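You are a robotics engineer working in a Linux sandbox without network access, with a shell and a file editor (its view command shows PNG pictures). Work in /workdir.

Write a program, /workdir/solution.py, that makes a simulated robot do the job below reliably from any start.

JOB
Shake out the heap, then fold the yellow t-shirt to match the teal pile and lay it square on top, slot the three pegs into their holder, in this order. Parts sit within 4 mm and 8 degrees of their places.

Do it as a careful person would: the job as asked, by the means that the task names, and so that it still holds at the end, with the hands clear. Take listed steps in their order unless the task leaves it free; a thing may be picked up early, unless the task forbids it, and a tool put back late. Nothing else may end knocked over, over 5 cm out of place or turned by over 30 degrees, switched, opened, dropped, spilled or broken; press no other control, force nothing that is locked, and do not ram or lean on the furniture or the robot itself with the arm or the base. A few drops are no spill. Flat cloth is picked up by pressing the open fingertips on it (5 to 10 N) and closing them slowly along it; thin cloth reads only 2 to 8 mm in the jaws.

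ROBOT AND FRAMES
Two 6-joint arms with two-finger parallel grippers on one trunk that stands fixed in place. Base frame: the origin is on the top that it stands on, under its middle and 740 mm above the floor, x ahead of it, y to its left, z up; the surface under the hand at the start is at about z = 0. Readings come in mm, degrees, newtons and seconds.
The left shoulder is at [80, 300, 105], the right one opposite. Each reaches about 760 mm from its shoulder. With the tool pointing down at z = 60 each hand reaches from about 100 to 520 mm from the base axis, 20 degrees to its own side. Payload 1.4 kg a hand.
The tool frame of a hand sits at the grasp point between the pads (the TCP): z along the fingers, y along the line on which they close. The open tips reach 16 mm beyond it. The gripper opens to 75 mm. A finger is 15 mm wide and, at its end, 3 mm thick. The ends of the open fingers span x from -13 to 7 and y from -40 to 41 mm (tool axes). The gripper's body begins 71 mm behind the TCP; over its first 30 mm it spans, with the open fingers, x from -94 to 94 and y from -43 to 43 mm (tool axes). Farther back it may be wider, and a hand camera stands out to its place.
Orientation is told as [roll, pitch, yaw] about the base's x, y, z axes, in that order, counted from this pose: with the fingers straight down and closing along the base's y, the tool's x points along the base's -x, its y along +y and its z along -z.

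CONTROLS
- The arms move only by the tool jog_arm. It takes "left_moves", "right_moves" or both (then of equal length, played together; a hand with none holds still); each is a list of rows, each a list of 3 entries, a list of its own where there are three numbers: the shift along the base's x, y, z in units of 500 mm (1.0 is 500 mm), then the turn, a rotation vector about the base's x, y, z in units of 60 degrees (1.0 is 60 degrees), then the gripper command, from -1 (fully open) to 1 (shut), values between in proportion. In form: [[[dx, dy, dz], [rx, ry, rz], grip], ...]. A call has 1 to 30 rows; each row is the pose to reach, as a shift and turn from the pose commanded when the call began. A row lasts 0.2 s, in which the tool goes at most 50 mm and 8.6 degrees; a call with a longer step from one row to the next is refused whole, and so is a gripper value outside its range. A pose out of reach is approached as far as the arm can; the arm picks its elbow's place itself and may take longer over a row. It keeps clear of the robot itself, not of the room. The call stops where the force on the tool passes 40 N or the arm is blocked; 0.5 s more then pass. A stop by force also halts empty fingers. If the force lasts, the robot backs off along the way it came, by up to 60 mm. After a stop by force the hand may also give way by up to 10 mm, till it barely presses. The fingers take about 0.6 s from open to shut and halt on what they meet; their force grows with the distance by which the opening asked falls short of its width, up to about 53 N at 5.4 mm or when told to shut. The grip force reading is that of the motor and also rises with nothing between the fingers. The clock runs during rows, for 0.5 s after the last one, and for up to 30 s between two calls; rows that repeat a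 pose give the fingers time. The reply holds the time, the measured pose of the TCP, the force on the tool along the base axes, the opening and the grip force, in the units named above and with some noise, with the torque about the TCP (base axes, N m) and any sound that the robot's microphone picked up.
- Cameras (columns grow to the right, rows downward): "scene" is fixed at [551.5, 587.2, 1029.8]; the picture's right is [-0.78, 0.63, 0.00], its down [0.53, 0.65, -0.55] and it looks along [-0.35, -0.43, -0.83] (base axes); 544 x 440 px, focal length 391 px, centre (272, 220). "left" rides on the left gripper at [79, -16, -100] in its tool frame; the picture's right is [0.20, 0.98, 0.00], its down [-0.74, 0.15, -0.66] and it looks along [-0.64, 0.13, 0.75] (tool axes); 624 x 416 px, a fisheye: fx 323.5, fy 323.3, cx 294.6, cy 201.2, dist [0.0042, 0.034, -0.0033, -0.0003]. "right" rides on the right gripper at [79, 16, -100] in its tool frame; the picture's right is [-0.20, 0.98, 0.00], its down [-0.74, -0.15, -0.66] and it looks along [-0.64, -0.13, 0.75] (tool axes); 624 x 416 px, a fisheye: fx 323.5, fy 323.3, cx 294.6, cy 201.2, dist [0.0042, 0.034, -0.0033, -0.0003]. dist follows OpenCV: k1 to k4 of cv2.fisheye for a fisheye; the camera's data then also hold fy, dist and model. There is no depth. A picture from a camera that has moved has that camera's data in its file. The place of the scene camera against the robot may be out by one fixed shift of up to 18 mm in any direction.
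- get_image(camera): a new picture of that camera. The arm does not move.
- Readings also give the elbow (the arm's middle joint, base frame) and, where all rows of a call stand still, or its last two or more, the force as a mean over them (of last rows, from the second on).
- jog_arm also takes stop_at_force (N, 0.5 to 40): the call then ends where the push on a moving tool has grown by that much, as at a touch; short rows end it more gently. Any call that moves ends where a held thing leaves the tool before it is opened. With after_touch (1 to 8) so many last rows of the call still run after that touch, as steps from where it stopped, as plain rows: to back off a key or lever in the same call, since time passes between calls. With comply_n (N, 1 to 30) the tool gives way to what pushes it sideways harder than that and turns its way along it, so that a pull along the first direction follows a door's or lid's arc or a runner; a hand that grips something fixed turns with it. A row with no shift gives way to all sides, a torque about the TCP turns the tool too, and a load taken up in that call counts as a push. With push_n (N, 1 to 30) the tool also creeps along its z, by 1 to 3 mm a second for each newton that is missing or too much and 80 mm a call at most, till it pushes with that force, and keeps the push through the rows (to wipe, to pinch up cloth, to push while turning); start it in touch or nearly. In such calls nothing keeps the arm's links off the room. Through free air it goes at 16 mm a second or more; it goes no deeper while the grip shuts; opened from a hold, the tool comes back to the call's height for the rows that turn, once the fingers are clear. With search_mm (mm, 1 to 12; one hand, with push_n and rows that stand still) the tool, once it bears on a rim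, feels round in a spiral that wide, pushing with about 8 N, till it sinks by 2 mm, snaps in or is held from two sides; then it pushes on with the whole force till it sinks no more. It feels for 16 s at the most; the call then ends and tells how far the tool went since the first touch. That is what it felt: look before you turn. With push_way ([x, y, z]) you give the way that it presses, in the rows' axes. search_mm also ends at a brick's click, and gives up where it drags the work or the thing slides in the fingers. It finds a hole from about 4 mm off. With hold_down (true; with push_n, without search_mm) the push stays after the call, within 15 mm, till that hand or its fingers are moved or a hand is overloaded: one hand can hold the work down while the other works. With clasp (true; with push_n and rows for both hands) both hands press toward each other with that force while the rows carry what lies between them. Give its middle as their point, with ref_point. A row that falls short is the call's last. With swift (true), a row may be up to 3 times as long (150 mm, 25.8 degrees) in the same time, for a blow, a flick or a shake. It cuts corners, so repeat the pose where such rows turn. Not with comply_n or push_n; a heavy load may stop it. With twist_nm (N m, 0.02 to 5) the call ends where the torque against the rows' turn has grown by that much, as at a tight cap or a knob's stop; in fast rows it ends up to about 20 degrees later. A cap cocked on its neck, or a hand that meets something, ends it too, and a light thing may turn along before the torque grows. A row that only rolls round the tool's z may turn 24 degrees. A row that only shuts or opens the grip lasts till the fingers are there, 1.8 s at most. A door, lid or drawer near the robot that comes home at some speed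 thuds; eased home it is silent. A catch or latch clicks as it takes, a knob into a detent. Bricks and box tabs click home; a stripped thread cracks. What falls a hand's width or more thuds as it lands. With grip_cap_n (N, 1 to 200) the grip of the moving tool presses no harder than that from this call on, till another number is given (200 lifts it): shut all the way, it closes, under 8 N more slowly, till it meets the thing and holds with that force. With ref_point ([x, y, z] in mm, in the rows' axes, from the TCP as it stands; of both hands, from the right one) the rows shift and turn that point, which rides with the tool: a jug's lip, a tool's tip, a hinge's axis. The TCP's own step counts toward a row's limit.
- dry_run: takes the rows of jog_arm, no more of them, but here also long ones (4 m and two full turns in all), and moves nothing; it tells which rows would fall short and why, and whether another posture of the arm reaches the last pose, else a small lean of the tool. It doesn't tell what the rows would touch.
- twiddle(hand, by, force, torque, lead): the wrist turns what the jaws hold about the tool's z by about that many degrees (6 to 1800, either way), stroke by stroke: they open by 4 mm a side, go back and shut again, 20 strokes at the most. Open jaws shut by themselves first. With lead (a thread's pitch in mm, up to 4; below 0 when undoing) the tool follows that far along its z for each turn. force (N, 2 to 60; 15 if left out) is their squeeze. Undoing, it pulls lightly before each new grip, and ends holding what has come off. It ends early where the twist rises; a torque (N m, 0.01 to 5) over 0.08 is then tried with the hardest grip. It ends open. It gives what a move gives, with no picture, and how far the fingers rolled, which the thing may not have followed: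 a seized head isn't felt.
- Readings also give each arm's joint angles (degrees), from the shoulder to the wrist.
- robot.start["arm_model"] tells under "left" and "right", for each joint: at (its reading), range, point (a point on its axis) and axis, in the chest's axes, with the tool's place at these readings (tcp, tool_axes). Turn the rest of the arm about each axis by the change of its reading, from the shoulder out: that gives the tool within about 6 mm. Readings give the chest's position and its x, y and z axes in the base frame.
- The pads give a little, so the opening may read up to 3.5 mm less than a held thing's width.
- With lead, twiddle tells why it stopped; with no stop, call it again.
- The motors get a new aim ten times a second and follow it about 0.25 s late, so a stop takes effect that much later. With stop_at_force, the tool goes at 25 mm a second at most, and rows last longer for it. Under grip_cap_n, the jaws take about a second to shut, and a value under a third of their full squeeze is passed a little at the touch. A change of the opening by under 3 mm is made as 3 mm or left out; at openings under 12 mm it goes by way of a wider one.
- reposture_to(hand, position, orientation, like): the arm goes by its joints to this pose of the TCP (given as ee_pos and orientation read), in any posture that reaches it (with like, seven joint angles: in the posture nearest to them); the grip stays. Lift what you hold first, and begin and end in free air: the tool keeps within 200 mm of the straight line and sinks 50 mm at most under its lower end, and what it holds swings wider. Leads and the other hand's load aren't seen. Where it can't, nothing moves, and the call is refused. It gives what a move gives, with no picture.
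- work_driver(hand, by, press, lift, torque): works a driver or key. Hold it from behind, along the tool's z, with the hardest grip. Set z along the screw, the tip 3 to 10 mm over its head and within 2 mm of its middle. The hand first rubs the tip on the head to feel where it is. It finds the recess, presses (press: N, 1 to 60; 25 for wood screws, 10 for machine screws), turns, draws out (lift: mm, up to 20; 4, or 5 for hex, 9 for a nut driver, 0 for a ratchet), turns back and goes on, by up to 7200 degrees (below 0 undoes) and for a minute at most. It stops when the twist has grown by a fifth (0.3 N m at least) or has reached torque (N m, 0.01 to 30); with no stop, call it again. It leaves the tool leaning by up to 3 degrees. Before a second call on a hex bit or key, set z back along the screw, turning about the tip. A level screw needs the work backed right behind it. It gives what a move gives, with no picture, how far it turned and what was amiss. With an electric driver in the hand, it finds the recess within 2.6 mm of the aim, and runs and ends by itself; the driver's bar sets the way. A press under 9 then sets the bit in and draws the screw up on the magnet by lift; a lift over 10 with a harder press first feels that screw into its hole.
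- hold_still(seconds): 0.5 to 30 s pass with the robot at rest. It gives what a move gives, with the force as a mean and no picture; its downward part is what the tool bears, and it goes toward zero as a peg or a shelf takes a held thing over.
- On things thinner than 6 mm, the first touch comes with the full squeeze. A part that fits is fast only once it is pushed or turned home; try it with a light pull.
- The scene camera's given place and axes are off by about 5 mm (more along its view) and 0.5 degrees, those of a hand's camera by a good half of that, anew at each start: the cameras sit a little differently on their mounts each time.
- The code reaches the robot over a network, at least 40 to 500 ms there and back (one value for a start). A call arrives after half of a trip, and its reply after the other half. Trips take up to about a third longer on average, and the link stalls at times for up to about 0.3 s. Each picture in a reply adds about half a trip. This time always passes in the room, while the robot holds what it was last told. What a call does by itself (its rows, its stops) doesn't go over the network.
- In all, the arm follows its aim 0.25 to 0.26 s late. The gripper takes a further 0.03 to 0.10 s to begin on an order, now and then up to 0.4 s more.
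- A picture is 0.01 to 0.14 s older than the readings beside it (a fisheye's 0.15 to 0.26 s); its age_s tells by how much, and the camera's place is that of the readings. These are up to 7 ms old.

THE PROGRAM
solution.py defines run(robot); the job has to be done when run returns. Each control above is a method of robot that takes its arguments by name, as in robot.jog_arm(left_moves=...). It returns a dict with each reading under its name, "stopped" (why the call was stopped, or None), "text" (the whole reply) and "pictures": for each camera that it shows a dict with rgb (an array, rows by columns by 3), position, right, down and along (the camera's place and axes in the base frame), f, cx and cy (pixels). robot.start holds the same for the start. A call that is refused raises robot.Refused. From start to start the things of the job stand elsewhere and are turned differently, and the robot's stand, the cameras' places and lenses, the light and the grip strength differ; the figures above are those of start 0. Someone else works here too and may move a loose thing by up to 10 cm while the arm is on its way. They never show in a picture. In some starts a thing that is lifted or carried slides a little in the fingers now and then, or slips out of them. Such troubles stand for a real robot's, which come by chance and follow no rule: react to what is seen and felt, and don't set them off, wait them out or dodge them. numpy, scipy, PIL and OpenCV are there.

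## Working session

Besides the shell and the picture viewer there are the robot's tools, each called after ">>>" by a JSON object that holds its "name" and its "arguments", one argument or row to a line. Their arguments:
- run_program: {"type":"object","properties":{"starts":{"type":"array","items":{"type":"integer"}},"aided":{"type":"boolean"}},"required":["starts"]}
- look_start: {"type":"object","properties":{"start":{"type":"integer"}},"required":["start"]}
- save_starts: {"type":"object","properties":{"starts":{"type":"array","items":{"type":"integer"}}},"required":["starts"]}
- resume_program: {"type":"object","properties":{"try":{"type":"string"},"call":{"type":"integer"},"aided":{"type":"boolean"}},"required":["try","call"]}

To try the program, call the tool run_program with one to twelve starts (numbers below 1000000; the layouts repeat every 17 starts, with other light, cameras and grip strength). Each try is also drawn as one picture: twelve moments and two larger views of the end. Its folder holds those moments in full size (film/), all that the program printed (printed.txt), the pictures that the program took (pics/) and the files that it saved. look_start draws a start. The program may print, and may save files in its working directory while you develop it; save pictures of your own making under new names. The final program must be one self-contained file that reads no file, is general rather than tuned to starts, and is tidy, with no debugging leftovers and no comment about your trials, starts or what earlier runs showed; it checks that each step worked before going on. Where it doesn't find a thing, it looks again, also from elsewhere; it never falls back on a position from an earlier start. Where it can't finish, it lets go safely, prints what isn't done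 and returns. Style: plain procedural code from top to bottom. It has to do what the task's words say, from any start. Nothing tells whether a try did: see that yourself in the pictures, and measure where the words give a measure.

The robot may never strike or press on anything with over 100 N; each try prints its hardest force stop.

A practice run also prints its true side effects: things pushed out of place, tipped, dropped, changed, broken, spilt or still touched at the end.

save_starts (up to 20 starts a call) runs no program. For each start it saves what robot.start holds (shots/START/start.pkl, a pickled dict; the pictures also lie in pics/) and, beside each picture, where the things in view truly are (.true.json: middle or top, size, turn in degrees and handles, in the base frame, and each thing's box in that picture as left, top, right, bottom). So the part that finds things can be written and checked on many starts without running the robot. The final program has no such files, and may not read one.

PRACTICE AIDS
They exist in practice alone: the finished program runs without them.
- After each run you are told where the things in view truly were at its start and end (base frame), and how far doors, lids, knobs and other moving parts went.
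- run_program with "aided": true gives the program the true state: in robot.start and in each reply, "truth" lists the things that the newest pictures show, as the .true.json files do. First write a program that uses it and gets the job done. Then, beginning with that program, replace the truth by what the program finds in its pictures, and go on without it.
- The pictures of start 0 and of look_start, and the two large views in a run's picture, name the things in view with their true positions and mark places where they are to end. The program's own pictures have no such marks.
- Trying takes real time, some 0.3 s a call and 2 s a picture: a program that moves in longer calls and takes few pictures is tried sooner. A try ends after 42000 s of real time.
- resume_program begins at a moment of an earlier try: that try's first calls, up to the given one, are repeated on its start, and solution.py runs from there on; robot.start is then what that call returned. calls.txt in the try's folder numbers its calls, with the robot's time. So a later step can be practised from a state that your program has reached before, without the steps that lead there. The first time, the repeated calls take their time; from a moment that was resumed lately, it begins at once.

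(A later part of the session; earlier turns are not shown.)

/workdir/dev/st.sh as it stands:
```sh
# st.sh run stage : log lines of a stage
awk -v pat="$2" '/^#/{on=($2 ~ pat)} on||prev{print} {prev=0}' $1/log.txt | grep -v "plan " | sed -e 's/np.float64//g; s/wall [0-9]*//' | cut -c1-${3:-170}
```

```bash
cd /workdir; cat src/z_dbg.py; echo ------; cat src/job23.py; echo -----; cat src/job19.py; echo ----; cat src/fake.py; head -c 600 src/ids.py
```

```text
import time, pickle, inspect
V = {}
def log(*a):
    with open('log.txt', 'a') as f: print(*a, file=f)
def where():
    names = [f.function for f in inspect.stack(0)[2:]]
    names = names[:names.index('run')] if 'run' in names else names
    names = [n for n in names if n not in ('g', 'play', 'follow', 'look', 'job', '<dictcomp>', '<listcomp>')]
    return '.'.join(names[::-1][:3]) or 'job'
def note(rows):
    r = state['readings']; state['n'] += 1
    extra = [l for l in r['text'].split('\n') if not l.startswith(('time_s', 'left_', 'right_', 'chest', 'stop')) and 'allow a turn' not in l]
    log('#%d' % state['n'], where(), 't', r['time_s'], 'wall %.0f' % (time.time() - state['t0']), r['stopped'] or '', extra or '')
    for h in rows:
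        log('   ', h, pose(h)[0].round(1), 'err', (pose(h)[0] - rows[h][-1][0]).round(), r[h + '_orientation'], 'F', r[h + '_wrist_force'], 'w', r[h + '_grip_width'])
def keep(c, r, p):
    state['n'] += 1; tag = where()
    state['log'].append((tag, c, dict({k: v for k, v in state['readings'].items() if k not in ('pictures', 'text')}, n=state['n'], truth=r.get('truth'), errors=dict(state['errors']), raw={k: v for k, v in r['pictures'][c].items() if k != 'rgb'}), p))
    cv2.imwrite('v%03d_%s_%s.jpg' % (state['n'], tag, c), np.asarray(p['rgb'])[:, :, ::-1], [1, 90])
    if 'truth' in r and V.get('pegs'):
        log('  TRUTH #%d' % state['n'], *[(t['name'][:5], t['centre'], t['yaw'], t['tilt']) for t in r['truth'] if 'red' in t['name'] or 'holder' in t['name'] or 'laundry' in t['name'] and c == 'scene'])
    if 'truth' in r and c == 'scene':
        state['truth'] = r['truth']
        for t in r['truth']:
            if 'yellow' in t['name']: log('  TRUTH #%d' % state['n'], {k: np.round(v, 2).tolist() for k, v in t.items() if k not in ('name', 'box')})
            elif 'teal' in t['name'] and t['centre'][2] > 30: log('  TRUTH pile', t['centre'], t['yaw'])
def dump():
    L = [(t, c, r, dict(p, rgb=cv2.imencode('.png', np.asarray(p['rgb']))[1])) for t, c, r, p in state['log']]
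    pickle.dump(L, open('log.pkl', 'wb'))
def begin(robot):
    state.update(robot=robot, readings=robot.start, opening={h: 75 for h in HANDS}, grip={}, t0=time.time(), n=0, log=[], truth=robot.start.get('truth'))
    state.update(shaken=False, errors={name: usual for name, (usual, _) in ERRORS.items()}); state['mount'] = {h: camera_mount(h) for h in HANDS}
def truth(name): return [t for t in state['truth'] if name in t['name']]
def which(robot):
    k = robot.start['pictures']['scene']['position']
    return min(IDS, key=lambda i: np.linalg.norm(np.subtract(IDS[i], k)))
def trace(st, wishes, cost):
    if not V.get('trace'): return
    q = {h: joints(h, *st[h]) for h in st}
    log('    plan', where(), '%.2f' % cost, *['%s p%s q%s x%s z%s s%.0f ex%.0f' % (h[0], st[h][0].round().astype(int), q[h].round().astype(int), st[h][1][:, 0].round(1), st[h][1][:, 2].round(1), strain(h, q[h][None], balls(OTHER[h], q[OTHER[h]]) if len(q) > 1 else None, 0)[0], np.degrees(np.arccos(np.clip(st[h][1][:, 0] @ wishes[h][1][:, 0], -1, 1))) if wishes else 0) for h in st])
def show(P): return '%s %s' % (P[0].round(1), Rot.from_matrix(P[1]).as_euler('xyz', degrees=True).round(1))
------
def job():
    pile = see_pile()
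    choose_lane(pile[0])
    try:
        hem, along = shake_out()
        calibrate(hem, along); V['pics'] = 1
        points, along = fold_sides(hem, along, V['width'])
        points, packet = fold_in_half(points, along, V['length'])
        see_stack(*stack(points, packet))
    except Setback as e:
        log('STOPPED', e); print('STOPPED', e); look('scene'); put_down(); park()
    if V['pegs']: slot_pegs()
def run(robot):
    begin(robot); V.update(VAR[which(robot)]); log(V)
    try: job()
    except Setback as e: log('STOPPED', e); print('STOPPED', e); look('scene')
    finally: dump()
DEF = dict(trace=0, pics=0, pegs=0, tries=7, hemx=152, order=('left', 'right'),
    views=((30, 110, 190, -70), (30, -110, 210, 70), (380, 110, 190, 70), (380, -110, 190, -70), (200, 0, 330, 0), (60, 0, 230, 0)),
    spreads=1, rdepth=20, rpull=35, rlean=30, rlift=45, rbrush=26,
    width=178, taper=16, sdepth=22, sback=30, hdepth=22, sslant=0, wait=35, in_top=7, in_hem=7, send=(14, 19), hend=15, rise=.75, lift=10, round=1, fstep=34, trail=40, brush=22, serr=70,
    length=220, cslant=35, cback=14, cdepth=27, cslope=12, cleast=2, crise=.75, cend=24, loss=6, clean=20, csweep=180, cbrush=28, ctaut=3, centre=.5,
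    pleft=(32, 24, 0), pend_pinch=1, pright=(26, 30, 0), pslope=(35, 12), proll=(1, 0), pleast=3, pout=0, ptaut=2, pclear=0, pdrag=15, psag=4, plean=10, pcarry=30, plift=50,
    ppath=((.82, .88, 80), (.52, .63, 60), (.22, .32, 30), (.05, .14, 8)), pend=17, pstep=26, pbrush=36, pgap=18,
    tpush=7, aside=6, bias=3, rub=16, ipush=4, prounds=7)
VAR = {i: dict(DEF) for i in IDS}
for i, d in {
    1: dict(),
    4: dict(rlean=0, cslant=20, pend_pinch=0, pright=(32, 24, 0), pslope=(35, 25), proll=(1, 1)),
    8: dict(rlift=22, rise=.55, crise=.9, pdrag=35),
    13: dict(spreads=2, round=0, csweep=0, cslant=0, cback=22, pdrag=0),
    15: dict(rlean=0, rlift=22, trail=15, cslant=45, cback=10, plift=0),
    16: dict(spreads=2, rpull=50, rise=.9, lift=0, crise=.6, pslope=(20, 12), pleast=2),
    18: dict(rlean=50, trail=55, round=0, crise=.9, pdrag=35, pright=(26, 38, 0), pleft=(32, 30, 0)),
    21: dict(spreads=2, rlift=70, sslant=25, sback=18, csweep=0, cslant=35, pend_pinch=0, pright=(32, 24, 0), pslope=(35, 25), proll=(1, 1), pdrag=35),
    25: dict(spreads=2, order=('right', 'left'), cslope=22, cdepth=32, pstep=16),
    30: dict(rdepth=28, sdepth=28, fstep=22, csweep=180, cslant=25, pslope=(35, 30)),
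    32: dict(spreads=2, rlean=0, rise=.6, round=0, csweep=0, cslant=0, cback=22, crise=.6, pstep=40, pcarry=40),
    33: dict(rbrush=40, brush=35, cbrush=40, pbrush=20, pend=10),
}.items(): VAR[i].update(d)
-----
def cal_poses(hand, n, heap, pile, dice):
    other = balls(OTHER[hand], joints(OTHER[hand], *pose(OTHER[hand])))
    start = state["robot"].start["pictures"][hand]; p0, R0 = state["start pose"][hand]
    mount, sight = R0.T @ (np.array(start["position"]) - p0), R0.T @ unit(np.array(start["along"]) - .15 * np.array(start["down"]))
    out = []
    while len(out) < n:
        p = np.array([dice.uniform(160, 570), dice.uniform(-260, 240), dice.uniform(40, 170)])
        R = tool(dice.uniform(-180, 180), heading(dice.uniform(0, 360)) * dice.choice([6, 12, 25, 45, 60]))
        q = joints(hand, p, R)[None]
        if strain(hand, q, other, 25)[0] > .5: continue
        b = balls(hand, q)[0]
        if any(((np.linalg.norm(b[:, :2] - c, axis=1) < r + RADII) & (b[:, 2] - RADII < h)).any() for c, r, h in ((heap, 135, 130), (pile, 190, 70))): continue
        eye, d = p + R @ mount, R @ sight
        if d[2] > -.55: continue
        g = (eye - d * eye[2] / d[2])[:2]
        if min(np.linalg.norm(g - c) for c in ((170, heap[1] - 170), (540, heap[1] - 170), (170, heap[1] - 300))) > 130: continue
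        out.append((p, R))
    return out
def job():
    outline, pile = see_pile()
    park((350, 0), 300); look('scene')
    heap = np.array(truth('yellow')[0]['centre'][:2]); dice = np.random.default_rng(which(state['robot']))
    for hand in HANDS:
        poses = cal_poses(hand, 26, heap, pile[0], dice)
        for g in poses + poses[:4]:
            fly({hand: g}, 160, 0); go(shifted([hand], 0)); look(hand)
        for dx, lean in ((70, 55), (-80, 55), (70, 72)):
            place = at(pile[0] + [dx, 70 * SIDE[hand]], 100); out = unit(place[:2] - BASE[hand])
            place[:2] -= out * max(0, np.linalg.norm(place[:2] - BASE[hand]) - LONGEST + 30)
            wish = tool(angle(out) + 100, out * lean) if hand == "left" else tool(-lean * 1.3 * (dx > 0))
            fly({hand: (place, plan({hand: (place, wish)})[0][hand])}, 150, 0); go(shifted([hand], 0)); look(hand)
        park((350, 0), 300)
    look('scene')
    slot_pegs()
def run(robot):
    begin(robot); V.update(VAR[which(robot)]); log(V)
    try: job()
    except Setback as e: log('STOPPED', e); print('STOPPED', e); look('scene')
    finally: dump()
DEF = dict(trace=0, pics=0, pegs=1, tpush=7, aside=6, bias=3, rub=16, ipush=4, prounds=7)
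VAR = {i: dict(DEF) for i in IDS}
----
import pickle, json, numpy as np, sys, os, cv2, time
from scipy.spatial.transform import Rotation as Rot
sys.path.insert(0,'/workdir/dev'); import cam
class Refused(Exception): pass
def sym(pts,x0,y0): return np.array([(x0+s,y0+t) for t,s in pts]+[(x0+s,y0-t) for t,s in pts[::-1]],float)
FLAT=[(160,0),(160,262),(205,258),(242,338),(135,395),(55,428),(0,410)]
def rect(c,yaw,l,w):
    u=np.array([np.cos(np.radians(yaw)),np.sin(np.radians(yaw))]); v=np.array([-u[1],u[0]])
    return np.array([np.array(c[:2])+u*a*l/2+v*b*w/2 for a,b in((1,1),(1,-1),(-1,-1),(-1,1))])
class Fake:
    Refused=Refused
    def __init__(s,i,ns):
        s.ns=ns; s.start=pickle.load(open(f'/workdir/shots/{i}/start.pkl','rb'))
        s.T=s.start['truth']=json.load(open(f'/workdir/shots/{i}/pics/000_scene.true.json'))['things']
        s.r=dict(s.start); s.r['text']=''; s.bad=[]; s.stage='heap'; s.drag=np.zeros(2); s.hook(); s.shut=False; s.gap=[]
        t=[t for t in s.T if 'teal' in t['name']][0]; s.pile=np.array(t['centre'][:2]); s.yaw=t['yaw']-90
        s.mount={}
        for h in('left','right'):
            p,R=s.pose(h); c=s.start['pictures'][h]; s.mount[h]={k:R.T@(np.array(c[k])-(p if k=='position' else 0)) for k in('position','right','down','along')}
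        dice=np.random.default_rng(i); s.err={k:u+dice.normal(size=len(u))*sd for k,(u,sd) in ns['ERRORS'].items()}
    def pose(s,h): return np.array(s.r[h+'_ee_pos']),Rot.from_euler('xyz',s.r[h+'_orientation'],degrees=True).as_matrix()@np.diag([-1.,1,-1])
    def shirt(s):
        V=s.ns['V']; sk=s.ns['state'].get('skew',0); y=8*sk; k=s.stage
        if k=='heap': return np.array([t for t in s.T if 'yellow' in t['name']][0]['corners'])[:,:2]+s.drag,0,2
        if k=='s1': return sym([(158,0),(158,250),(200,240),(245,315)],240,y),0,2
        if k=='cross': return sym(FLAT,0,0)@np.array([[0,1],[-1,0]])+[310,24],0,2
        y=0; hx=V.get('hemx',160); P=sym(FLAT,0,0); T=lambda P: P@s.ns['turn'](s.ns['UP'],sk)[:2,:2].T+s.ns['lane'](0)
        if k=='flat':
            if not hasattr(s,'spread'): P[:,1]=np.clip(P[:,1],-205,205)
            return T(P),0,2
        sg=1 if V.get('order',['left'])[0]=='left' else -1; P[:,1]=y+sg*np.minimum(sg*(P[:,1]-y),94)
        if k=='f1': return T(P),0,3
        P[:,1]=np.clip(P[:,1],y-94,y+94)
        if k=='f2': return T(P),0,3
        if k=='half': return T(rect((80,0),0,220,178)),0,5
        return rect(s.pile,s.yaw,226,188),52,0
    def hook(s):
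        import inspect
        def wrap(name,after):
            f=s.ns[name]
            def g(*a,**k):
                r=f(*a,**k); after([x.function for x in inspect.stack(0)]); return r
            s.ns[name]=g
        def lg(names):
            if 'take' in names or 'spread_sleeves' in names: s.spread=1; return
            if 'take_heap' in names: s.drag=s.drag+s.ns['pose'](list(s.ns['state']['grip'])[-1])[0][:2]-list(s.ns['state']['grip'].values())[-1]['p']
            for n,k in dict(shake_and_lay='s1',lay_crosswise='cross',lay_in_lane='flat',fold_side='f2' if s.stage=='f1' else 'f1',fold_in_half='half',stack='on').items():
                if n in names: s.stage=k
        wrap('let_go',lg)
        s.ns['neckline']=lambda *a: (0 if s.stage!='s1' or s.ns['V']['A'] else 3,None)
    def jog_arm(s,swift=False,**kw):
        r=dict(s.r); n=0; TIP=s.ns['TIP']; tr={}
        for h in('left','right'):
            v=kw.get(h+'_moves'); p0,R0=s.pose(h); tr[h]=[(p0+R0@TIP,R0)]*30
            if not v: continue
            assert 1<=len(v)<=30 and n in(0,len(v)); n=len(v); pl,Rl=p0,R0
            for j,(d,w,g) in enumerate(v):
                p=p0+np.array(d)*500; R=Rot.from_rotvec(np.array(w)*60,degrees=True).as_matrix()@R0
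                k=3 if swift else 1
                assert np.linalg.norm(p-pl)<=50*k and np.degrees(Rot.from_matrix(R@Rl.T).magnitude())<=8.6*k,(h,p,pl,np.degrees(Rot.from_matrix(R@Rl.T).magnitude()))
                q=s.ns['joints'](h,p+R@TIP,R)
                if (q<[-148,-88,24,-88,-88,-118]).any() or (q>[173,118,175,88,88,118]).any() or min(q[2]-127,q[2]+.35*q[3]-150)>0: s.bad.append((r['time_s'],h,p.round().tolist(),q.round().tolist()))
                if h=='right' and kw.get('push_n') and g<0 and (s.stage in('half','on')) and 'push_board' in [x.function for x in __import__('inspect').stack(0)]:
                    d=(p[:2]-s.pile)[1]
                    if abs(d)<114: s.pile=s.pile+[0,d-np.sign(d)*114]
                pl,Rl=p,R; tr[h][j]=(p+R@TIP,R)
            r[h+'_ee_pos']=p.round(2).tolist(); r[h+'_orientation']=Rot.from_matrix(R@np.diag([-1.,1,-1])).as_euler('xyz',degrees=True).round(2).tolist()
            r[h+'_grip_width']=max(3.9,(1-g)*37.5)
        B=[s.ns['balls'](h,np.array([s.ns['joints'](h,*a) for a in tr[h][:n]])) for h in('left','right')]; RAD=s.ns['RADII']
        g=s.ns['gap'](*B).min(); pole=min((np.linalg.norm(b[...,:2],axis=-1)-RAD).min() for b in B); low=min((b[:,:-1,2]-RAD[:-1]).min() for b in B)
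        if g<28 or pole<48 or low<2: s.gap.append((r['time_s'],round(g),round(pole),round(low)))
        shut=min(r['left_grip_width'],r['right_grip_width'])<4
        s.shut=shut
        r['time_s']=round(r['time_s']+n*.2+.7,1); s.r=r
        return r
    def get_image(s,camera):
        c={k:(np.array(v) if isinstance(v,list) else v) for k,v in s.start['pictures'][camera].items()}
        if camera!='scene':
            p,R=s.pose(camera)
            for k,v in s.mount[camera].items(): c[k]=R@v+(p if k=='position' else 0)
        n=s.ns; read=dict(c); eye=np.array(c['position'],float); eff=np.eye(6)
        if camera!='scene': eff=np.vstack([n['twists'](camera,p+R@n['TIP'],R,eye),np.kron(np.eye(2),R.T)])
        tw=s.err[camera]@eff; c=dict(c,position=eye+tw[:3],**{k:n['turn_by'](tw[3:])@c[k] for k in('right','down','along')})
        im=np.zeros_like(c['rgb']); im[:]=(150,105,70); P,z,lay=s.shirt()
        def draw(P,z,col):
            Q=np.concatenate([np.linspace(a,b,30) for a,b in zip(P,np.roll(P,-1,0))])
            cv2.fillPoly(im,[np.clip(cam.project(c,np.c_[Q,np.full(len(Q),z)]),-2e3,2e3).astype(np.int32)],col)
        if z==0:
            for k in(2,6,12,18,24)[:lay]: draw(P,k,(235,190,60))
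        for k in(8,20,30,40,50): draw(rect(s.pile,s.yaw,225,185),k,(70,160,165))
        t=[t for t in s.T if 'holder' in t['name']][0]; draw(rect(t['centre'],t['yaw'],94,100),16,(70,130,90))
        if z: draw(P,z+10,(235,190,60))
        c=dict(read,rgb=im); s.r=dict(s.r,time_s=round(s.r['time_s']+.4,1))
        return {'pictures':{camera:c},'truth':s.T}
    def report(s):
        n=s.ns; tool=n['tool']; out=[]
        uses=[((490,220,3),tool(0)),((490,-20,12),tool(0,(10,-10))),((180,-140,3),tool(0)),((550,75,3),tool(-35,(20,-15))),((165,75,20),tool(-145,(15,-15))),((320,70,3),tool(0,(0,-35))),((345,-420,66),tool(10,(25,-70)))]
        for h in('left','right'):
            for p,R in uses:
                p=np.array(p,float)
                if h=='right':
                    M=np.diag([1,-1,1]); p=M@p; R=M@R@M
                    if p[1]>400: p,R=np.array([370,-560,66.]),tool(-90)
                out.append((s.err[h]-n['state']['errors'][h])[:7]@n['twists'](h,p,R,p)[:,:3])
        print('calibration errors',' '.join(str(o.round().astype(int)) for o in out)); s.out=np.array(out)
    def hold_still(s,seconds): return s.r
if __name__=='__main__':
    import warnings; warnings.simplefilter('ignore')
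    os.makedirs('/tmp/fk',exist_ok=True); os.chdir('/tmp/fk'); os.system('rm -f *.jpg')
    for i in sys.argv[1:]:
        ns={}; exec(compile(open('/workdir/solution.py').read(),'/workdir/solution.py','exec'),ns); t=time.time()
        open('log.txt','w'); f=Fake(int(i),ns); ns['V']['A']=int(i)%17 in (0,2,3,5,6,7,9,10,11,14); ns['run'](f); f.report(); print('END',i,f.r['time_s'],'cpu %.0f'%(time.time()-t),'bad',list({b[0]:b for b in f.bad}.values())[:12],'gap',f.gap,flush=True); os.system('grep -E "SETBACK|STOP" log.txt|head -3')
IDS={0: [552, 587, 1030], 1: [109, 735, 852], 2: [-39, -686, 968], 3: [1451, -193, 932], 4: [560, -1198, 948], 5: [154, 763, 827], 6: [812, -346, 1042], 7: [922, 410, 882], 8: [230, -727, 996], 9: [690, -863, 715], 10: [156, -796, 928], 11: [548, -1141, 1030], 12: [847, -596, 752], 13: [-128, -809, 1308], 14: [887, 761, 1208], 15: [183, -680, 1029], 16: [1065, 348, 742], 17: [1203, 587, 1056], 18: [958, 373, 861], 21: [794, -400, 1034], 25: [-109, -627, 982], 29: [799, 753, 745], 30: [337, -968, 727], 32: [-97, -622, 991], 33: [155, -765, 954]}
```

```bash
cd /workdir; ls runs | tail -30; cat dev/stk.py; cat dev/tr.py; cat dev/sh2.py; ls runs/023_*15* | head -150 | tr '\n' ' '
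```

```text
021_start2
021_start3
021_start4
021_start5
021_start6
021_start8
022_start0
022_start1
022_start12
022_start13
022_start15
022_start16
022_start2
022_start3
022_start4
022_start5
022_start6
022_start8
023_start1
023_start13
023_start15
023_start16
023_start18
023_start21
023_start25
023_start30
023_start32
023_start33
023_start4
023_start8
# stk.py out runs... : packet on table (hand), final (scene), final (hand), with the true pile outline
import sys; sys.path.insert(0,'/workdir/dev')
from sh2 import *
rows=[]
for d in sys.argv[2:]:
    L=load(d); row=[]
    T=[e for e in L if e[1]=='scene' and e[2].get('truth')]
    P=[k for e in L for k in (e[2].get('truth') or []) if 'teal' in k['name'] and k['centre'][2]>30]
    pile=P[-1]
    for pat,z in (('fold_in_half.sharpened',20),('see_stack_scene',66),('see_stack.sharpened',66)):
        E=[e for e in L if re.search(pat,e[0]+'_'+e[1])]
        if not E: continue
        t,c,r,p=E[-1]; y=[k for k in r['truth'] if 'yellow' in k['name']][0]
        ctr=np.array(y['centre'][:2] if z<30 else pile['centre'][:2],float); st=1.35
        im=tv(p,ctr,(165,165),st,z)
        px=lambda P:np.int32(np.round((165-(np.array(P)[...,:2]-ctr))/st))[...,::-1].copy()
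        if z>30:
            u=ns['heading'](pile['yaw']-90); v=ns['left_of'](u)
            cv2.polylines(im,[px([ctr+u*a*114.5+v*b*94.5 for a,b in((1,1),(1,-1),(-1,-1),(-1,1))])],True,(255,0,0),1)
        if c!='scene': cv2.polylines(im,[px(y['corners'])],True,(0,0,255),1)
        row.append(label(im,'%s #%d top %s'%(d.split('start')[-1],r['n'],y['top_z'])))
    rows.append(row)
rows=[sum(rows[i:i+2],[]) for i in range(0,len(rows),2)]
cv2.imwrite(sys.argv[1],tile(rows),[1,90])
import sys; sys.path.insert(0,'/workdir/dev')
from sh2 import *
for d in sys.argv[1:]:
    print('==',d)
    seen=None
    for t,c,r,p in load(d):
        if c=='scene' and r.get('truth') and not t.startswith(('slot','see_pile','shake')) and t not in('stack','stack.see_pile'):
            y=[k for k in r['truth'] if 'yellow' in k['name']]
            if not y or y[0]['corners']==seen: continue
            y=y[0]; seen=y['corners']; C=np.array(y['corners'])[:,:2]
            print(' #%d %s'%(r['n'],t[:14]),'c',np.round(y['centre']).astype(int),'corners',C.astype(int).tolist(),'sides',np.linalg.norm(C-np.roll(C,1,0),axis=1).round().astype(int),'top',y['top_z'],'neck',np.round(y['neck']).astype(int), {k:v for k,v in y.items() if k not in('name','box','centre','corners','top_z','neck','own_corners','lies_open')})
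# sh2.py out pattern-of-tags runs...   top views (scene + survey) per run, one row per run
import sys,pickle,cv2,numpy as np,re,os
ns={}; exec(open('/workdir/src/a_arm.py').read()+open('/workdir/src/b_see.py').read()+open('/workdir/src/e_pegs.py').read(),ns)
def load(d):
    return [(t,c,r,dict(p,rgb=cv2.imdecode(p['rgb'],1))) for t,c,r,p in pickle.load(open(d+'/log.pkl','rb'))]
def tv(p,c=(350,20),half=(250,280),step=2.2,z=5):
    v=ns['top_view'](p,ns['grid'](np.array(c,float),half,step),z)[::-1,::-1]
    return np.ascontiguousarray(np.clip(v,0,255).astype(np.uint8)[:,:,::-1])
def label(im,s): cv2.putText(im,s,(2,11),0,.38,(0,0,0),3); cv2.putText(im,s,(2,11),0,.38,(255,255,255),1); return im
def tile(rows):
    w=max(sum(i.shape[1] for i in r) for r in rows if r)
    out=[]
    for r in rows:
        if not r: continue
        h=max(i.shape[0] for i in r); x=np.hstack([np.pad(i,((0,h-i.shape[0]),(0,0),(0,0))) for i in r]); out.append(np.pad(x,((0,0),(0,w-x.shape[1]),(0,0))))
    return np.vstack(out)
if __name__=='__main__':
    out,pat=sys.argv[1:3]; step=float(os.environ.get('STEP',2.2)); a,b=map(int,os.environ.get('SL','0,99').split(',')); per=int(os.environ.get('PER',1))
    c=eval(os.environ.get('C','350,20')); half=eval(os.environ.get('H','250,280')); z=float(os.environ.get('Z',5))
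    rows=[]
    for d in sys.argv[3:]:
        rows.append([label(tv(p,c,half,step,z),'%s #%d %s'%(d.split('start')[-1],r['n'],t[:14])) for t,cm,r,p in [e for e in load(d) if re.search(pat,e[0]+'_'+e[1])][a:b]])
    rows=[sum(rows[i:i+per],[]) for i in range(0,len(rows),per)]
    cv2.imwrite(out,tile(rows),[1,88])
calls.txt film film.png log.pkl log.txt pics printed.txt solution.py v002_see_pile_scene.jpg v005_see_pile.sharpened.look_down_right.jpg v008_choose_lane.look_down_right.jpg v010_shake_out.see_shirt_scene.jpg v013_shake_out.take_heap.see_heap_left.jpg v015_shake_out.take_heap.take_left.jpg v016_shake_out.take_heap.take_right.jpg v030_shake_out.see_shirt_scene.jpg v033_shake_out.front_is_up.look_down_left.jpg v035_shake_out.lay_in_lane.take_hem_left.jpg v036_shake_out.lay_in_lane.take_hem_right.jpg v043_shake_out.see_shirt_scene.jpg v046_shake_out.front_is_up.look_down_left.jpg v048_shake_out.spread_sleeves.take_left.jpg v049_shake_out.spread_sleeves.take_right.jpg v056_shake_out.see_shirt_scene.jpg v059_shake_out.front_is_up.look_down_left.jpg v061_calibrate_scene.jpg v064_calibrate.look_down_left.jpg v067_calibrate.look_down_left.jpg v070_calibrate.look_down_left.jpg v073_calibrate.look_down_left.jpg v076_calibrate.look_down_left.jpg v079_calibrate.look_down_left.jpg v083_calibrate.look_down_right.jpg v086_calibrate.look_down_right.jpg v089_calibrate.look_down_right.jpg v092_calibrate.look_down_right.jpg v095_calibrate.look_down_right.jpg v098_calibrate.look_down_right.jpg v101_fold_sides.see_shirt_scene.jpg v104_fold_sides.fold_side.take_right.jpg v107_fold_sides.fold_side.take_right.jpg v110_fold_sides.fold_side.take_left.jpg v113_fold_sides.fold_side.take_left.jpg v115_fold_sides.fold_side.fold_left.jpg v116_fold_sides.fold_side.fold_right.jpg v119_fold_sides.see_shirt_scene.jpg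 v122_fold_sides.sharpened.look_down_right.jpg v125_fold_sides.fold_side.take_left.jpg v128_fold_sides.fold_side.take_left.jpg v131_fold_sides.fold_side.take_right.jpg v134_fold_sides.fold_side.take_right.jpg v136_fold_sides.fold_side.fold_right.jpg v137_fold_sides.fold_side.fold_left.jpg v140_fold_sides.see_shirt_scene.jpg v143_fold_sides.sharpened.look_down_right.jpg v145_fold_in_half.take.pinch_left.jpg v146_fold_in_half.take.pinch_right.jpg v149_fold_in_half.take.pinch_left.jpg v150_fold_in_half.take.pinch_right.jpg v151_fold_in_half.take.let_go_left.jpg v154_fold_in_half.take.pinch_left.jpg v157_fold_in_half.take.pinch_left.jpg v159_fold_in_half.fold.let_go_left.jpg v160_fold_in_half.fold.let_go_right.jpg v163_fold_in_half.see_shirt_scene.jpg v166_fold_in_half.sharpened.look_down_right.jpg v168_stack.see_pile_scene.jpg v171_stack.see_pile.sharpened_right.jpg v173_stack.take.pinch_left.jpg v176_stack.take.pinch_left.jpg v178_stack.take.pinch_right.jpg v181_stack.take.pinch_right.jpg v184_stack_scene.jpg v185_stack_right.jpg v187_stack_scene.jpg v188_stack_left.jpg v189_stack_right.jpg v190_stack.let_go_left.jpg v192_stack.let_go_right.jpg v196_see_stack_scene.jpg v199_see_stack.sharpened.look_down_right.jpg 
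```

```bash
cd /workdir; python dev/stk.py /tmp/a.jpg runs/023_start{8,13,15,16,18,21,25,30,32,33}; python -c "
import cv2; im=cv2.imread('/tmp/a.jpg'); print(im.shape); cv2.imwrite('/tmp/a.png',im)"
```

```text
(1225, 1470, 3)
```

View /tmp/a.png

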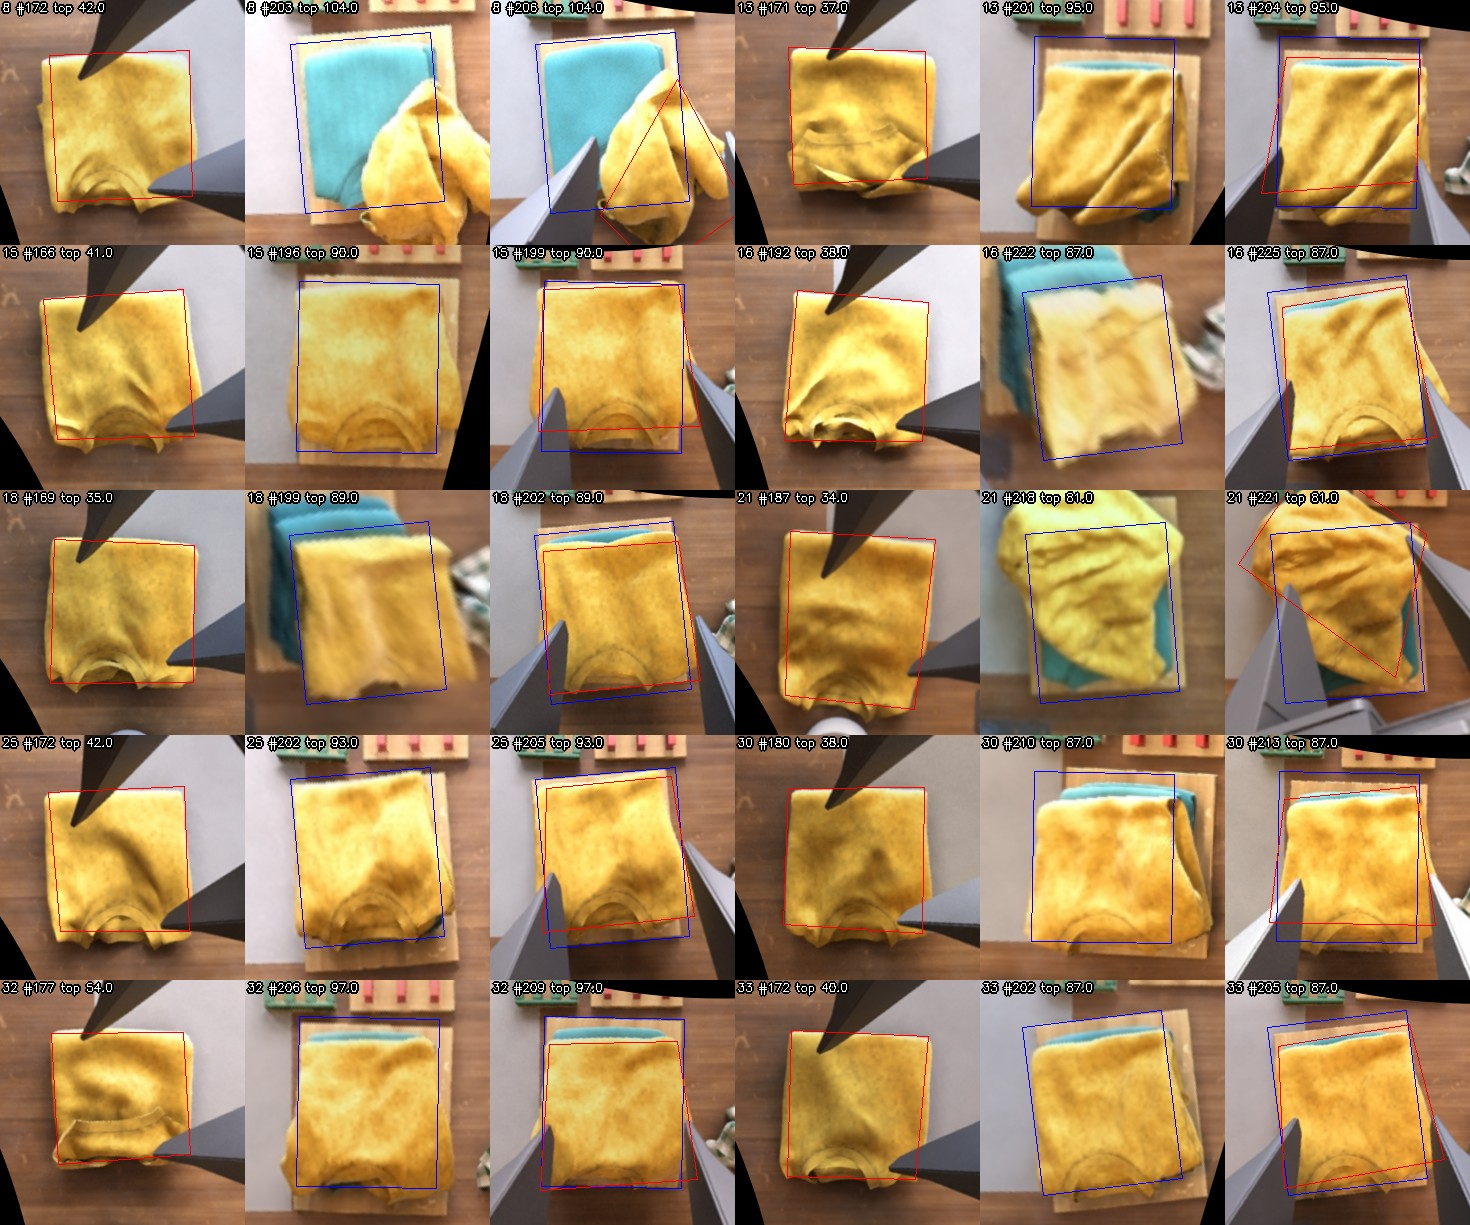

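```bash
cd /workdir; grep -h "^#" runs/023_*/log.txt | grep -v "wall [0-9]*  *$" | sed -E 's/^#[0-9]+ //; s/t [0-9.]+ wall [0-9]+//' | sed -E 's/[0-9]+(\.[0-9]+)?/N/g' | sort | uniq -c | sort -rn | cut -c1-420 | head -40; cat dev/pg.sh; cat dev/pegerr.py; cat src/job18.py
```

```text
      3 shake_out.lay_crosswise.carry   ['left hand out of reach, approached as far as the arm can: row N (row N: joint N at its end (N is at the shoulder); short by N mm and N degrees)']
      1 stack.let_go.go   ['right hand out of reach, approached as far as the arm can: row N (row N: the arm would meet the other arm; short by N mm and N degrees)']
      1 stack.carry.go   ['right hand out of reach, approached as far as the arm can: row N (row N: the arm would meet the other arm; short by N mm and N degrees)']
      1 stack.carry.go   ['left hand out of reach, approached as far as the arm can: row N (row N: the arm would meet the other arm; short by N mm and N degrees)']
      1 shake_out.shake_and_lay  stopped in row N (right hand): the held thing left the tool; the commanded pose is now the measured one 
      1 shake_out.lay_in_lane.take_hem   ['right hand out of reach, approached as far as the arm can: row N (row N: joint N at its end (N is at the shoulder); short by N mm and N degrees)']
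      1 fold_sides.fold_side.take   ["left hand out of reach, approached as far as the arm can: row N (row N: the arm would meet the robot's body; short by N mm and N degrees)"]
sh dev/st.sh $1 slot_pegs 250 | sed 's/  */ /g; s/\.0,/,/g; s/\.0\]/]/g; s/slot_pegs\.//' | grep -vE "red \[|fly \[|TRUTH (pile|#[0-9]* \{)" | sed -E "s/.*TRUTH (#[0-9]*) /T /; s/\('laund.*//; s/'(peg h|red p)', //g" | awk '/^#/{printf "%s %s %s",$1,$2,$4; getline; print $0; next}{print}' | sed -n "$2p" | cut -c1-170
import sys,re,numpy as np,ast
for d in sys.argv[1:]:
    print('==',d); T=None; out=[]; H=None
    for l in open(d+'/log.txt'):
        m=re.match(r"  TRUTH #(\d+) (\(.*)",l)
        if m: T=ast.literal_eval('['+m[2].replace(') (','),(')+']'); n=m[1]
        if l.startswith('  holder'): H=l.split('misfit')[1].strip()
        if l.startswith('  ground'): out.append('\n')
        m=re.match(r"  held 8 \[(.*?)\] (\S+) misfit (\S+)",l)
        if m and T:
            h=[t for t in T if t[0]=='peg h']; p=[t for t in T if t[0]=='red p']
            if not h: continue
            h=h[0]; p=max(p,key=lambda t:t[1][2]); a=np.radians(h[2]-90); dd=np.subtract(p[1],h[1])[:2]
            u,v=dd@[np.cos(a),np.sin(a)],dd@[-np.sin(a),np.cos(a)]; v-=30*np.round(v/30); e=[float(x) for x in m[1].split()]
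            out.append('#%s e(%.0f %.1f %.0f) t(%.0f %.1f %.0f z%d)|'%(n,e[0],e[1],float(m[2]),u,v,p[2]-h[2],p[1][2]))
    print(' '.join(out)[:int(1500)])
def job():
    slot_pegs()
def run(robot):
    begin(robot); V.update(VAR[which(robot)]); log(V)
    try: job()
    except Setback as e: log('STOPPED', e); print('STOPPED', e); look('scene')
    finally: dump()
DEF = dict(pegs=1, tpush=7, aside=6, start=(5, 5), roll=12, over=4, back=4, sstep=2, ipush=6, prounds=4)
VAR = {i: dict(DEF, **v) for i, v in {
 0: dict(), 1: dict(), 2: dict(), 3: dict(ipush=4), 4: dict(), 5: dict(roll=0), 6: dict(roll=18),
 7: dict(ipush=9), 8: dict(over=6), 9: dict(roll=8), 12: dict(), 13: dict()}.items()}
```

```bash
cd /workdir; sed -n 1,200p runs/022_start3/log.txt | grep -n "" | sed -n 1,2p; grep -n "slot_pegs" runs/022_start3/log.txt | head -1; awk '/slot_pegs/{f=1} f' runs/022_start3/log.txt | cut -c1-230 | head -120
```

```text
1:{'trace': 0, 'pics': 0, 'pegs': 1, 'tpush': 7, 'aside': 6, 'bias': 3, 'rub': 16, 'ipush': 4, 'prounds': 7}
2:  fly [-40, -28, -28, -20, -20]
423:#206 slot_pegs.find_holder.park t 225.0 wall 780  
#206 slot_pegs.find_holder.park t 225.0 wall 780  
    left [146.2 534.6 149.7] err [ 1. -0. -0.] [-0.1, -12.1, 70.0] F [-0.5, -0.5, -1.0] w 0.0
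    right [ 144.  -534.5  149.4] err [-2.  0. -1.] [0.0, -11.9, -70.3] F [0.1, 2.0, -1.2] w 0.0
  TRUTH #207 ('peg h', [493.0, -392.0, 8.0], 84.0, 0) ('red p', [497.0, -587.0, 17.0], 90.0, 0) ('red p', [497.0, -540.0, 17.0], 90.0, 0) ('red p', [497.0, -493.0, 17.0], 90.0, 0) ('laund', [285.0, -501.0, 4.0], 90.0, 0)
  TRUTH #207 {'centre': [357.0, 186.0, 33.0], 'corners': [[283.0, 285.0, 5.0], [257.0, 235.0, 1.0], [385.0, 74.0, 6.0], [451.0, 168.0, 18.0]], 'top_z': 115.0, 'own_corners': [[292.0, 183.0, 2.0], [347.0, 181.0, 1.0], [385.0, 88.0,
  TRUTH pile [282.0, -498.0, 39.0] 91.0
  fly [-40, -28, -28, -20, -20]
#208 slot_pegs.survey_pegs.fly t 227.1 wall 787  
    right [ 414.9 -495.8  105. ] err [ 1. -2.  0.] [-0.5, -4.7, -0.4] F [-2.9, 1.4, -1.6] w 0.0
  TRUTH #209 ('peg h', [493.0, -392.0, 8.0], 84.0, 0) ('red p', [497.0, -587.0, 17.0], 90.0, 0) ('red p', [497.0, -540.0, 17.0], 90.0, 0) ('red p', [497.0, -493.0, 17.0], 90.0, 0)
  holder [ 500.7 -403.     1.6] [ 1.7 -3.1 -5.6] misfit 0.012
  red [ 499. -601.] -4 80 19
  red [ 484. -552.] 0 49 15
  red [ 482. -505.] 0 45 12
  fly [-40, -28, -28, -20, -20]
#210 slot_pegs.pick_peg.fly t 229.2 wall 796  
    right [ 507.3 -507.9   55.8] err [-0. -2.  1.] [-0.1, -12.8, 0.8] F [-5.8, 2.6, -1.2] w 32.0
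  TRUTH #211 ('peg h', [493.0, -392.0, 8.0], 84.0, 0) ('red p', [497.0, -587.0, 17.0], 90.0, 0) ('red p', [497.0, -540.0, 17.0], 90.0, 0) ('red p', [497.0, -493.0, 17.0], 90.0, 0)
  red [ 508. -603.] -3 88 23
  red [ 494. -554.] 0 60 17
  red [ 489. -506.] 0 51 12
  peg [ 506.6 -506.7    8. ] [-0.   0.  -0.9] misfit 0.006 was [ 499.7 -505.5    8. ] [0. 0. 0.]
#212 slot_pegs.pick_peg.go t 230.6 wall 802  
    right [ 504.4 -503.9   34.5] err [-2.  3. -1.] [0.5, -12.3, -0.6] F [3.3, -2.4, 0.9] w 32.0
#213 slot_pegs.pick_peg.go t 231.5 wall 804  
    right [ 506.8 -505.4   16.5] err [ 0.  1. -1.] [0.2, -12.8, -0.7] F [5.4, -1.6, 0.8] w 32.0
#214 slot_pegs.pick_peg.touch_down t 233.6 wall 814  
    right [ 506.  -505.4   12.1] err [-1.  0. -4.] [0.1, -13.0, -0.8] F [3.8, -2.3, 8.5] w 32.0
#215 slot_pegs.pick_peg.touch_down t 235.6 wall 822  
    right [ 506.  -505.1   12.1] err [0. 0. 0.] [0.0, -13.1, -0.7] F [2.3, -1.4, 8.4] w 32.0
#216 slot_pegs.pick_peg.go t 236.5 wall 825  
    right [ 509.2 -508.1   15.1] err [ 3. -1. -4.] [-0.2, -13.5, -0.8] F [-5.5, 3.9, -1.2] w 32.0
#217 slot_pegs.pick_peg.go t 237.3 wall 827  
    right [ 506.2 -506.    17.2] err [-0.  1. -2.] [0.1, -12.9, -0.7] F [-0.2, 0.4, -2.0] w 32.0
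#218 slot_pegs.pick_peg.go t 238.2 wall 829  
    right [ 507.3 -506.8   21.9] err [ 1. -0.  2.] [-0.1, -13.2, -0.8] F [-2.9, 1.5, -1.2] w 32.0
#219 slot_pegs.pick_peg.go t 239.9 wall 836  
    right [ 507.6 -507.    23. ] err [ 0. -0.  1.] [-0.1, -13.2, -0.8] F [-5.5, 2.7, 0.7] w 12.0
  ground 12.1 delta 10.9
#220 slot_pegs.insert_peg.go t 240.9 wall 841  
    right [ 507.6 -506.3   50.6] err [0. 1. 1.] [-0.1, -13.2, -0.7] F [-6.5, 2.4, -2.2] w 12.0
#221 slot_pegs.insert_peg.go t 242.6 wall 848  
    right [ 501.9 -367.6   46.4] err [-3. -0. -4.] [-0.1, -12.5, -4.7] F [2.8, -1.9, 0.9] w 12.0
  TRUTH #222 ('peg h', [493.0, -392.0, 8.0], 84.0, 0) ('red p', [497.0, -587.0, 17.0], 90.0, 0) ('red p', [497.0, -540.0, 17.0], 90.0, 0) ('red p', [490.0, -363.0, 40.0], 85.0, 2)
  holder [ 498.4 -399.     0.5] [ 1.3 -2.9 -6.4] misfit 0.024
  held None [-6.2 -0.2 26.8] 1.6 misfit 0.179 grasp [10.2 -2.4  8.8]
#223 slot_pegs.insert_peg.go t 243.8 wall 855  
    right [ 513.1 -361.4   52.8] err [ 1. -0.  3.] [-0.3, -13.4, -6.6] F [-6.2, -0.2, -0.9] w 12.0
  TRUTH #224 ('peg h', [493.0, -392.0, 8.0], 84.0, 0) ('red p', [497.0, -587.0, 17.0], 90.0, 0) ('red p', [497.0, -540.0, 17.0], 90.0, 0) ('red p', [501.0, -358.0, 47.0], 83.0, 2)
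  holder [ 498.9 -397.6   -1.3] [ 1.1 -2.7 -6.1] misfit 0.019
  held None [ 2.2  5.6 34.4] -0.6 misfit 0.092 grasp [12.2 -2.7  8.3]
#225 slot_pegs.insert_peg.go t 245.3 wall 862  
    right [ 513.2 -360.1   33.8] err [-1.  0.  1.] [-0.2, -12.9, -6.4] F [2.4, -0.6, 0.2] w 12.0
#226 slot_pegs.insert_peg.touch_down t 247.4 wall 870  
    right [ 513.  -360.1   29.2] err [-0.  0. -5.] [-0.2, -12.8, -6.4] F [2.2, 0.0, 7.5] w 12.0
#227 slot_pegs.insert_peg.touch_down t 249.4 wall 878  
    right [ 513.  -360.1   29.1] err [ 0. -0. -0.] [-0.2, -12.9, -6.4] F [1.5, -0.9, 7.5] w 12.0
  TRUTH #228 ('peg h', [493.0, -392.0, 8.0], 84.0, 0) ('red p', [497.0, -587.0, 17.0], 90.0, 0) ('red p', [497.0, -540.0, 17.0], 90.0, 0) ('red p', [501.0, -357.0, 25.0], 83.0, 2)
  holder [ 497.8 -398.    -2.5] [ 1.  -2.9 -6.1] misfit 0.026
  held 8 [4.  5.7 7.7] -0.4 misfit 0.057 grasp [11.1 -3.9 12.9]
#229 slot_pegs.insert_peg.go t 251.0 wall 885  
    right [ 513.3 -359.6   31.8] err [ 1.  0. -5.] [-0.2, -13.0, -6.2] F [1.0, -0.2, -0.4] w 12.0
#230 slot_pegs.insert_peg.go t 252.2 wall 890  
    right [ 509.4 -366.5   30.5] err [-2. -1.  0.] [-0.4, -12.6, -6.0] F [6.5, -0.5, 4.3] w 12.0
#231 slot_pegs.insert_peg.touch_down t 254.3 wall 900  
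    right [ 509.5 -365.9   29.6] err [ 0.  1. -1.] [-0.4, -12.8, -5.9] F [3.8, -0.5, 6.2] w 12.0
  PECK sank -0.5 at [ 1.1 -0.6  8.5]
  TRUTH #232 ('peg h', [493.0, -392.0, 8.0], 84.0, 0) ('red p', [497.0, -587.0, 17.0], 90.0, 0) ('red p', [497.0, -540.0, 17.0], 90.0, 0) ('red p', [498.0, -361.0, 25.0], 84.0, 2)
  holder [ 497.2 -399.2   -1.3] [ 1.4 -2.8 -6.4] misfit 0.03
  held 8 [0.4 1.5 8. ] 0.3 misfit 0.039 grasp [11.9 -3.2 11.9]
#233 slot_pegs.insert_peg.go t 257.9 wall 919  
    right [ 509.  -373.4   21.7] err [-1. -7. -8.] [-1.8, -12.8, -5.1] F [2.9, -3.4, 5.2] w 12.0
  RUB sank 7.4 at [ 0.4 -6.6  0.3]
#234 slot_pegs.insert_peg.go t 259.0 wall 924  
    right [ 508.9 -373.1   22. ] err [2. 0. 0.] [-1.9, -13.2, -5.1] F [3.9, -3.6, 5.8] w 12.0
  TRUTH #235 ('peg h', [492.0, -402.0, 8.0], 84.0, 0) ('red p', [497.0, -587.0, 17.0], 90.0, 0) ('red p', [497.0, -540.0, 17.0], 90.0, 0) ('red p', [497.0, -371.0, 17.0], 84.0, 4)
#236 slot_pegs.insert_peg.release_peg t 260.7 wall 932  
    right [ 508.6 -368.    21. ] err [-0.  5. -1.] [-0.9, -12.9, -5.5] F [0.6, -0.5, 0.9] w 25.8
#237 slot_pegs.insert_peg.release_peg t 261.9 wall 936  
    right [ 497.7 -366.4   61.1] err [-1. -0. -4.] [-0.8, -12.7, -5.5] F [-0.1, 0.4, -2.4] w 25.8
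  fly [-40, -28, -28, -20, -20]
#238 slot_pegs.survey_pegs.fly t 263.4 wall 940  
    right [ 430.3 -490.5  109.2] err [-0.  2.  4.] [0.1, -6.0, -0.1] F [-4.6, 2.5, -2.4] w 0.0
  TRUTH #239 ('peg h', [492.0, -402.0, 8.0], 84.0, 0) ('red p', [497.0, -587.0, 17.0], 90.0, 0) ('red p', [497.0, -540.0, 17.0], 90.0, 0) ('red p', [496.0, -371.0, 17.0], 84.0, 0)
  holder [ 500.2 -412.3    2.7] [ 0.4 -2.6 -5.7] misfit 0.011
  seated 30.0 [-0.4  0.3  0. ] [-0.  -0.  -0.5] aside 0.7 misfit 0.001
  red [ 504. -600.] -3 84 19
  red [ 500. -381.] -4 78 18
  red [ 490. -551.] 0 55 15
  fly [-40, -28, -28, -20, -20]
#240 slot_pegs.pick_peg.fly t 265.4 wall 948  
    right [ 513.8 -549.7   54.6] err [ 3.  2. -0.] [-0.5, -18.8, -0.8] F [-5.6, 3.5, -1.6] w 32.0
  TRUTH #241 ('peg h', [492.0, -402.0, 8.0], 84.0, 0) ('red p', [497.0, -587.0, 17.0], 90.0, 0) ('red p', [497.0, -540.0, 17.0], 90.0, 0) ('red p', [496.0, -371.0, 17.0], 84.0, 0)
  red [ 500. -603.] -3 82 19
  red [ 484. -555.] 0 51 13
  peg [ 502.2 -555.5    8. ] [-0.  -0.  -1.2] misfit 0.025 was [ 502.7 -551.5    8. ] [0. 0. 0.]
#242 slot_pegs.pick_peg.go t 266.8 wall 954  
    right [ 499.2 -555.1   32.6] err [-3.  0. -3.] [0.4, -17.9, -2.0] F [4.7, -2.9, 0.5] w 32.0
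#243 slot_pegs.pick_peg.go t 267.6 wall 956  
    right [ 502.8 -555.8   20. ] err [ 1. -0.  1.] [0.0, -18.4, -1.8] F [5.0, -3.0, 0.2] w 32.0
#244 slot_pegs.pick_peg.touch_down t 269.7 wall 963  
    right [ 502.9 -555.8   15.3] err [ 0.  0. -5.] [-0.2, -18.8, -1.7] F [3.5, -3.3, 7.1] w 32.0
#245 slot_pegs.pick_peg.touch_down t 271.8 wall 971  
    right [ 502.5 -556.5   14.5] err [-0. -1. -1.] [-0.2, -18.8, -1.7] F [-2.1, 0.3, 6.8] w 31.8
#246 slot_pegs.pick_peg.go t 272.6 wall 975  
    right [ 503.9 -555.9   17.2] err [ 2. -0. -5.] [-0.3, -19.0, -1.9] F [-5.4, 3.0, -0.4] w 32.0
#247 slot_pegs.pick_peg.go t 273.5 wall 977  
    right [ 502.9 -555.7   20.1] err [ 1. -0. -2.] [-0.4, -18.8, -2.0] F [-3.6, 2.8, -1.6] w 32.0
#248 slot_pegs.pick_peg.go t 274.4 wall 979  
    right [ 502.7 -555.3   21.6] err [ 0.  0. -0.] [-0.3, -18.8, -2.1] F [5.0, -4.2, 0.0] w 32.0
#249 slot_pegs.pick_peg.go t 276.1 wall 985  
    right [ 502.9 -555.5   24.9] err [ 0. -0.  3.] [-0.4, -18.7, -2.0] F [-3.8, 1.8, 0.4] w 12.0
  ground 14.5 delta 10.4
#250 slot_pegs.insert_peg.go t 277.1 wall 988  
    right [ 502.9 -555.3   51.5] err [ 0.  0. -0.] [-0.3, -18.6, -2.1] F [-5.9, 3.9, -1.3] w 12.0
#251 slot_pegs.insert_peg.go t 279.0 wall 996  
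    right [ 500.8 -404.9   49.1] err [-1.  1. -3.] [0.1, -18.1, -5.3] F [5.9, -2.1, 0.5] w 12.0
  TRUTH #252 ('peg h', [492.0, -402.0, 8.0], 84.0, 0) ('red p', [497.0, -587.0, 17.0], 90.0, 0) ('red p', [493.0, -399.0, 42.0], 84.0, 1) ('red p', [496.0, -371.0, 17.0], 84.0, 0)
  holder [ 497.7 -410.9    2.2] [ 0.1 -2.7 -6.1] misfit 0.03
  held None [-1.7  4.4 28.7] 0.9 misfit 0.339 grasp [ 8.8 -1.9  8. ]
```

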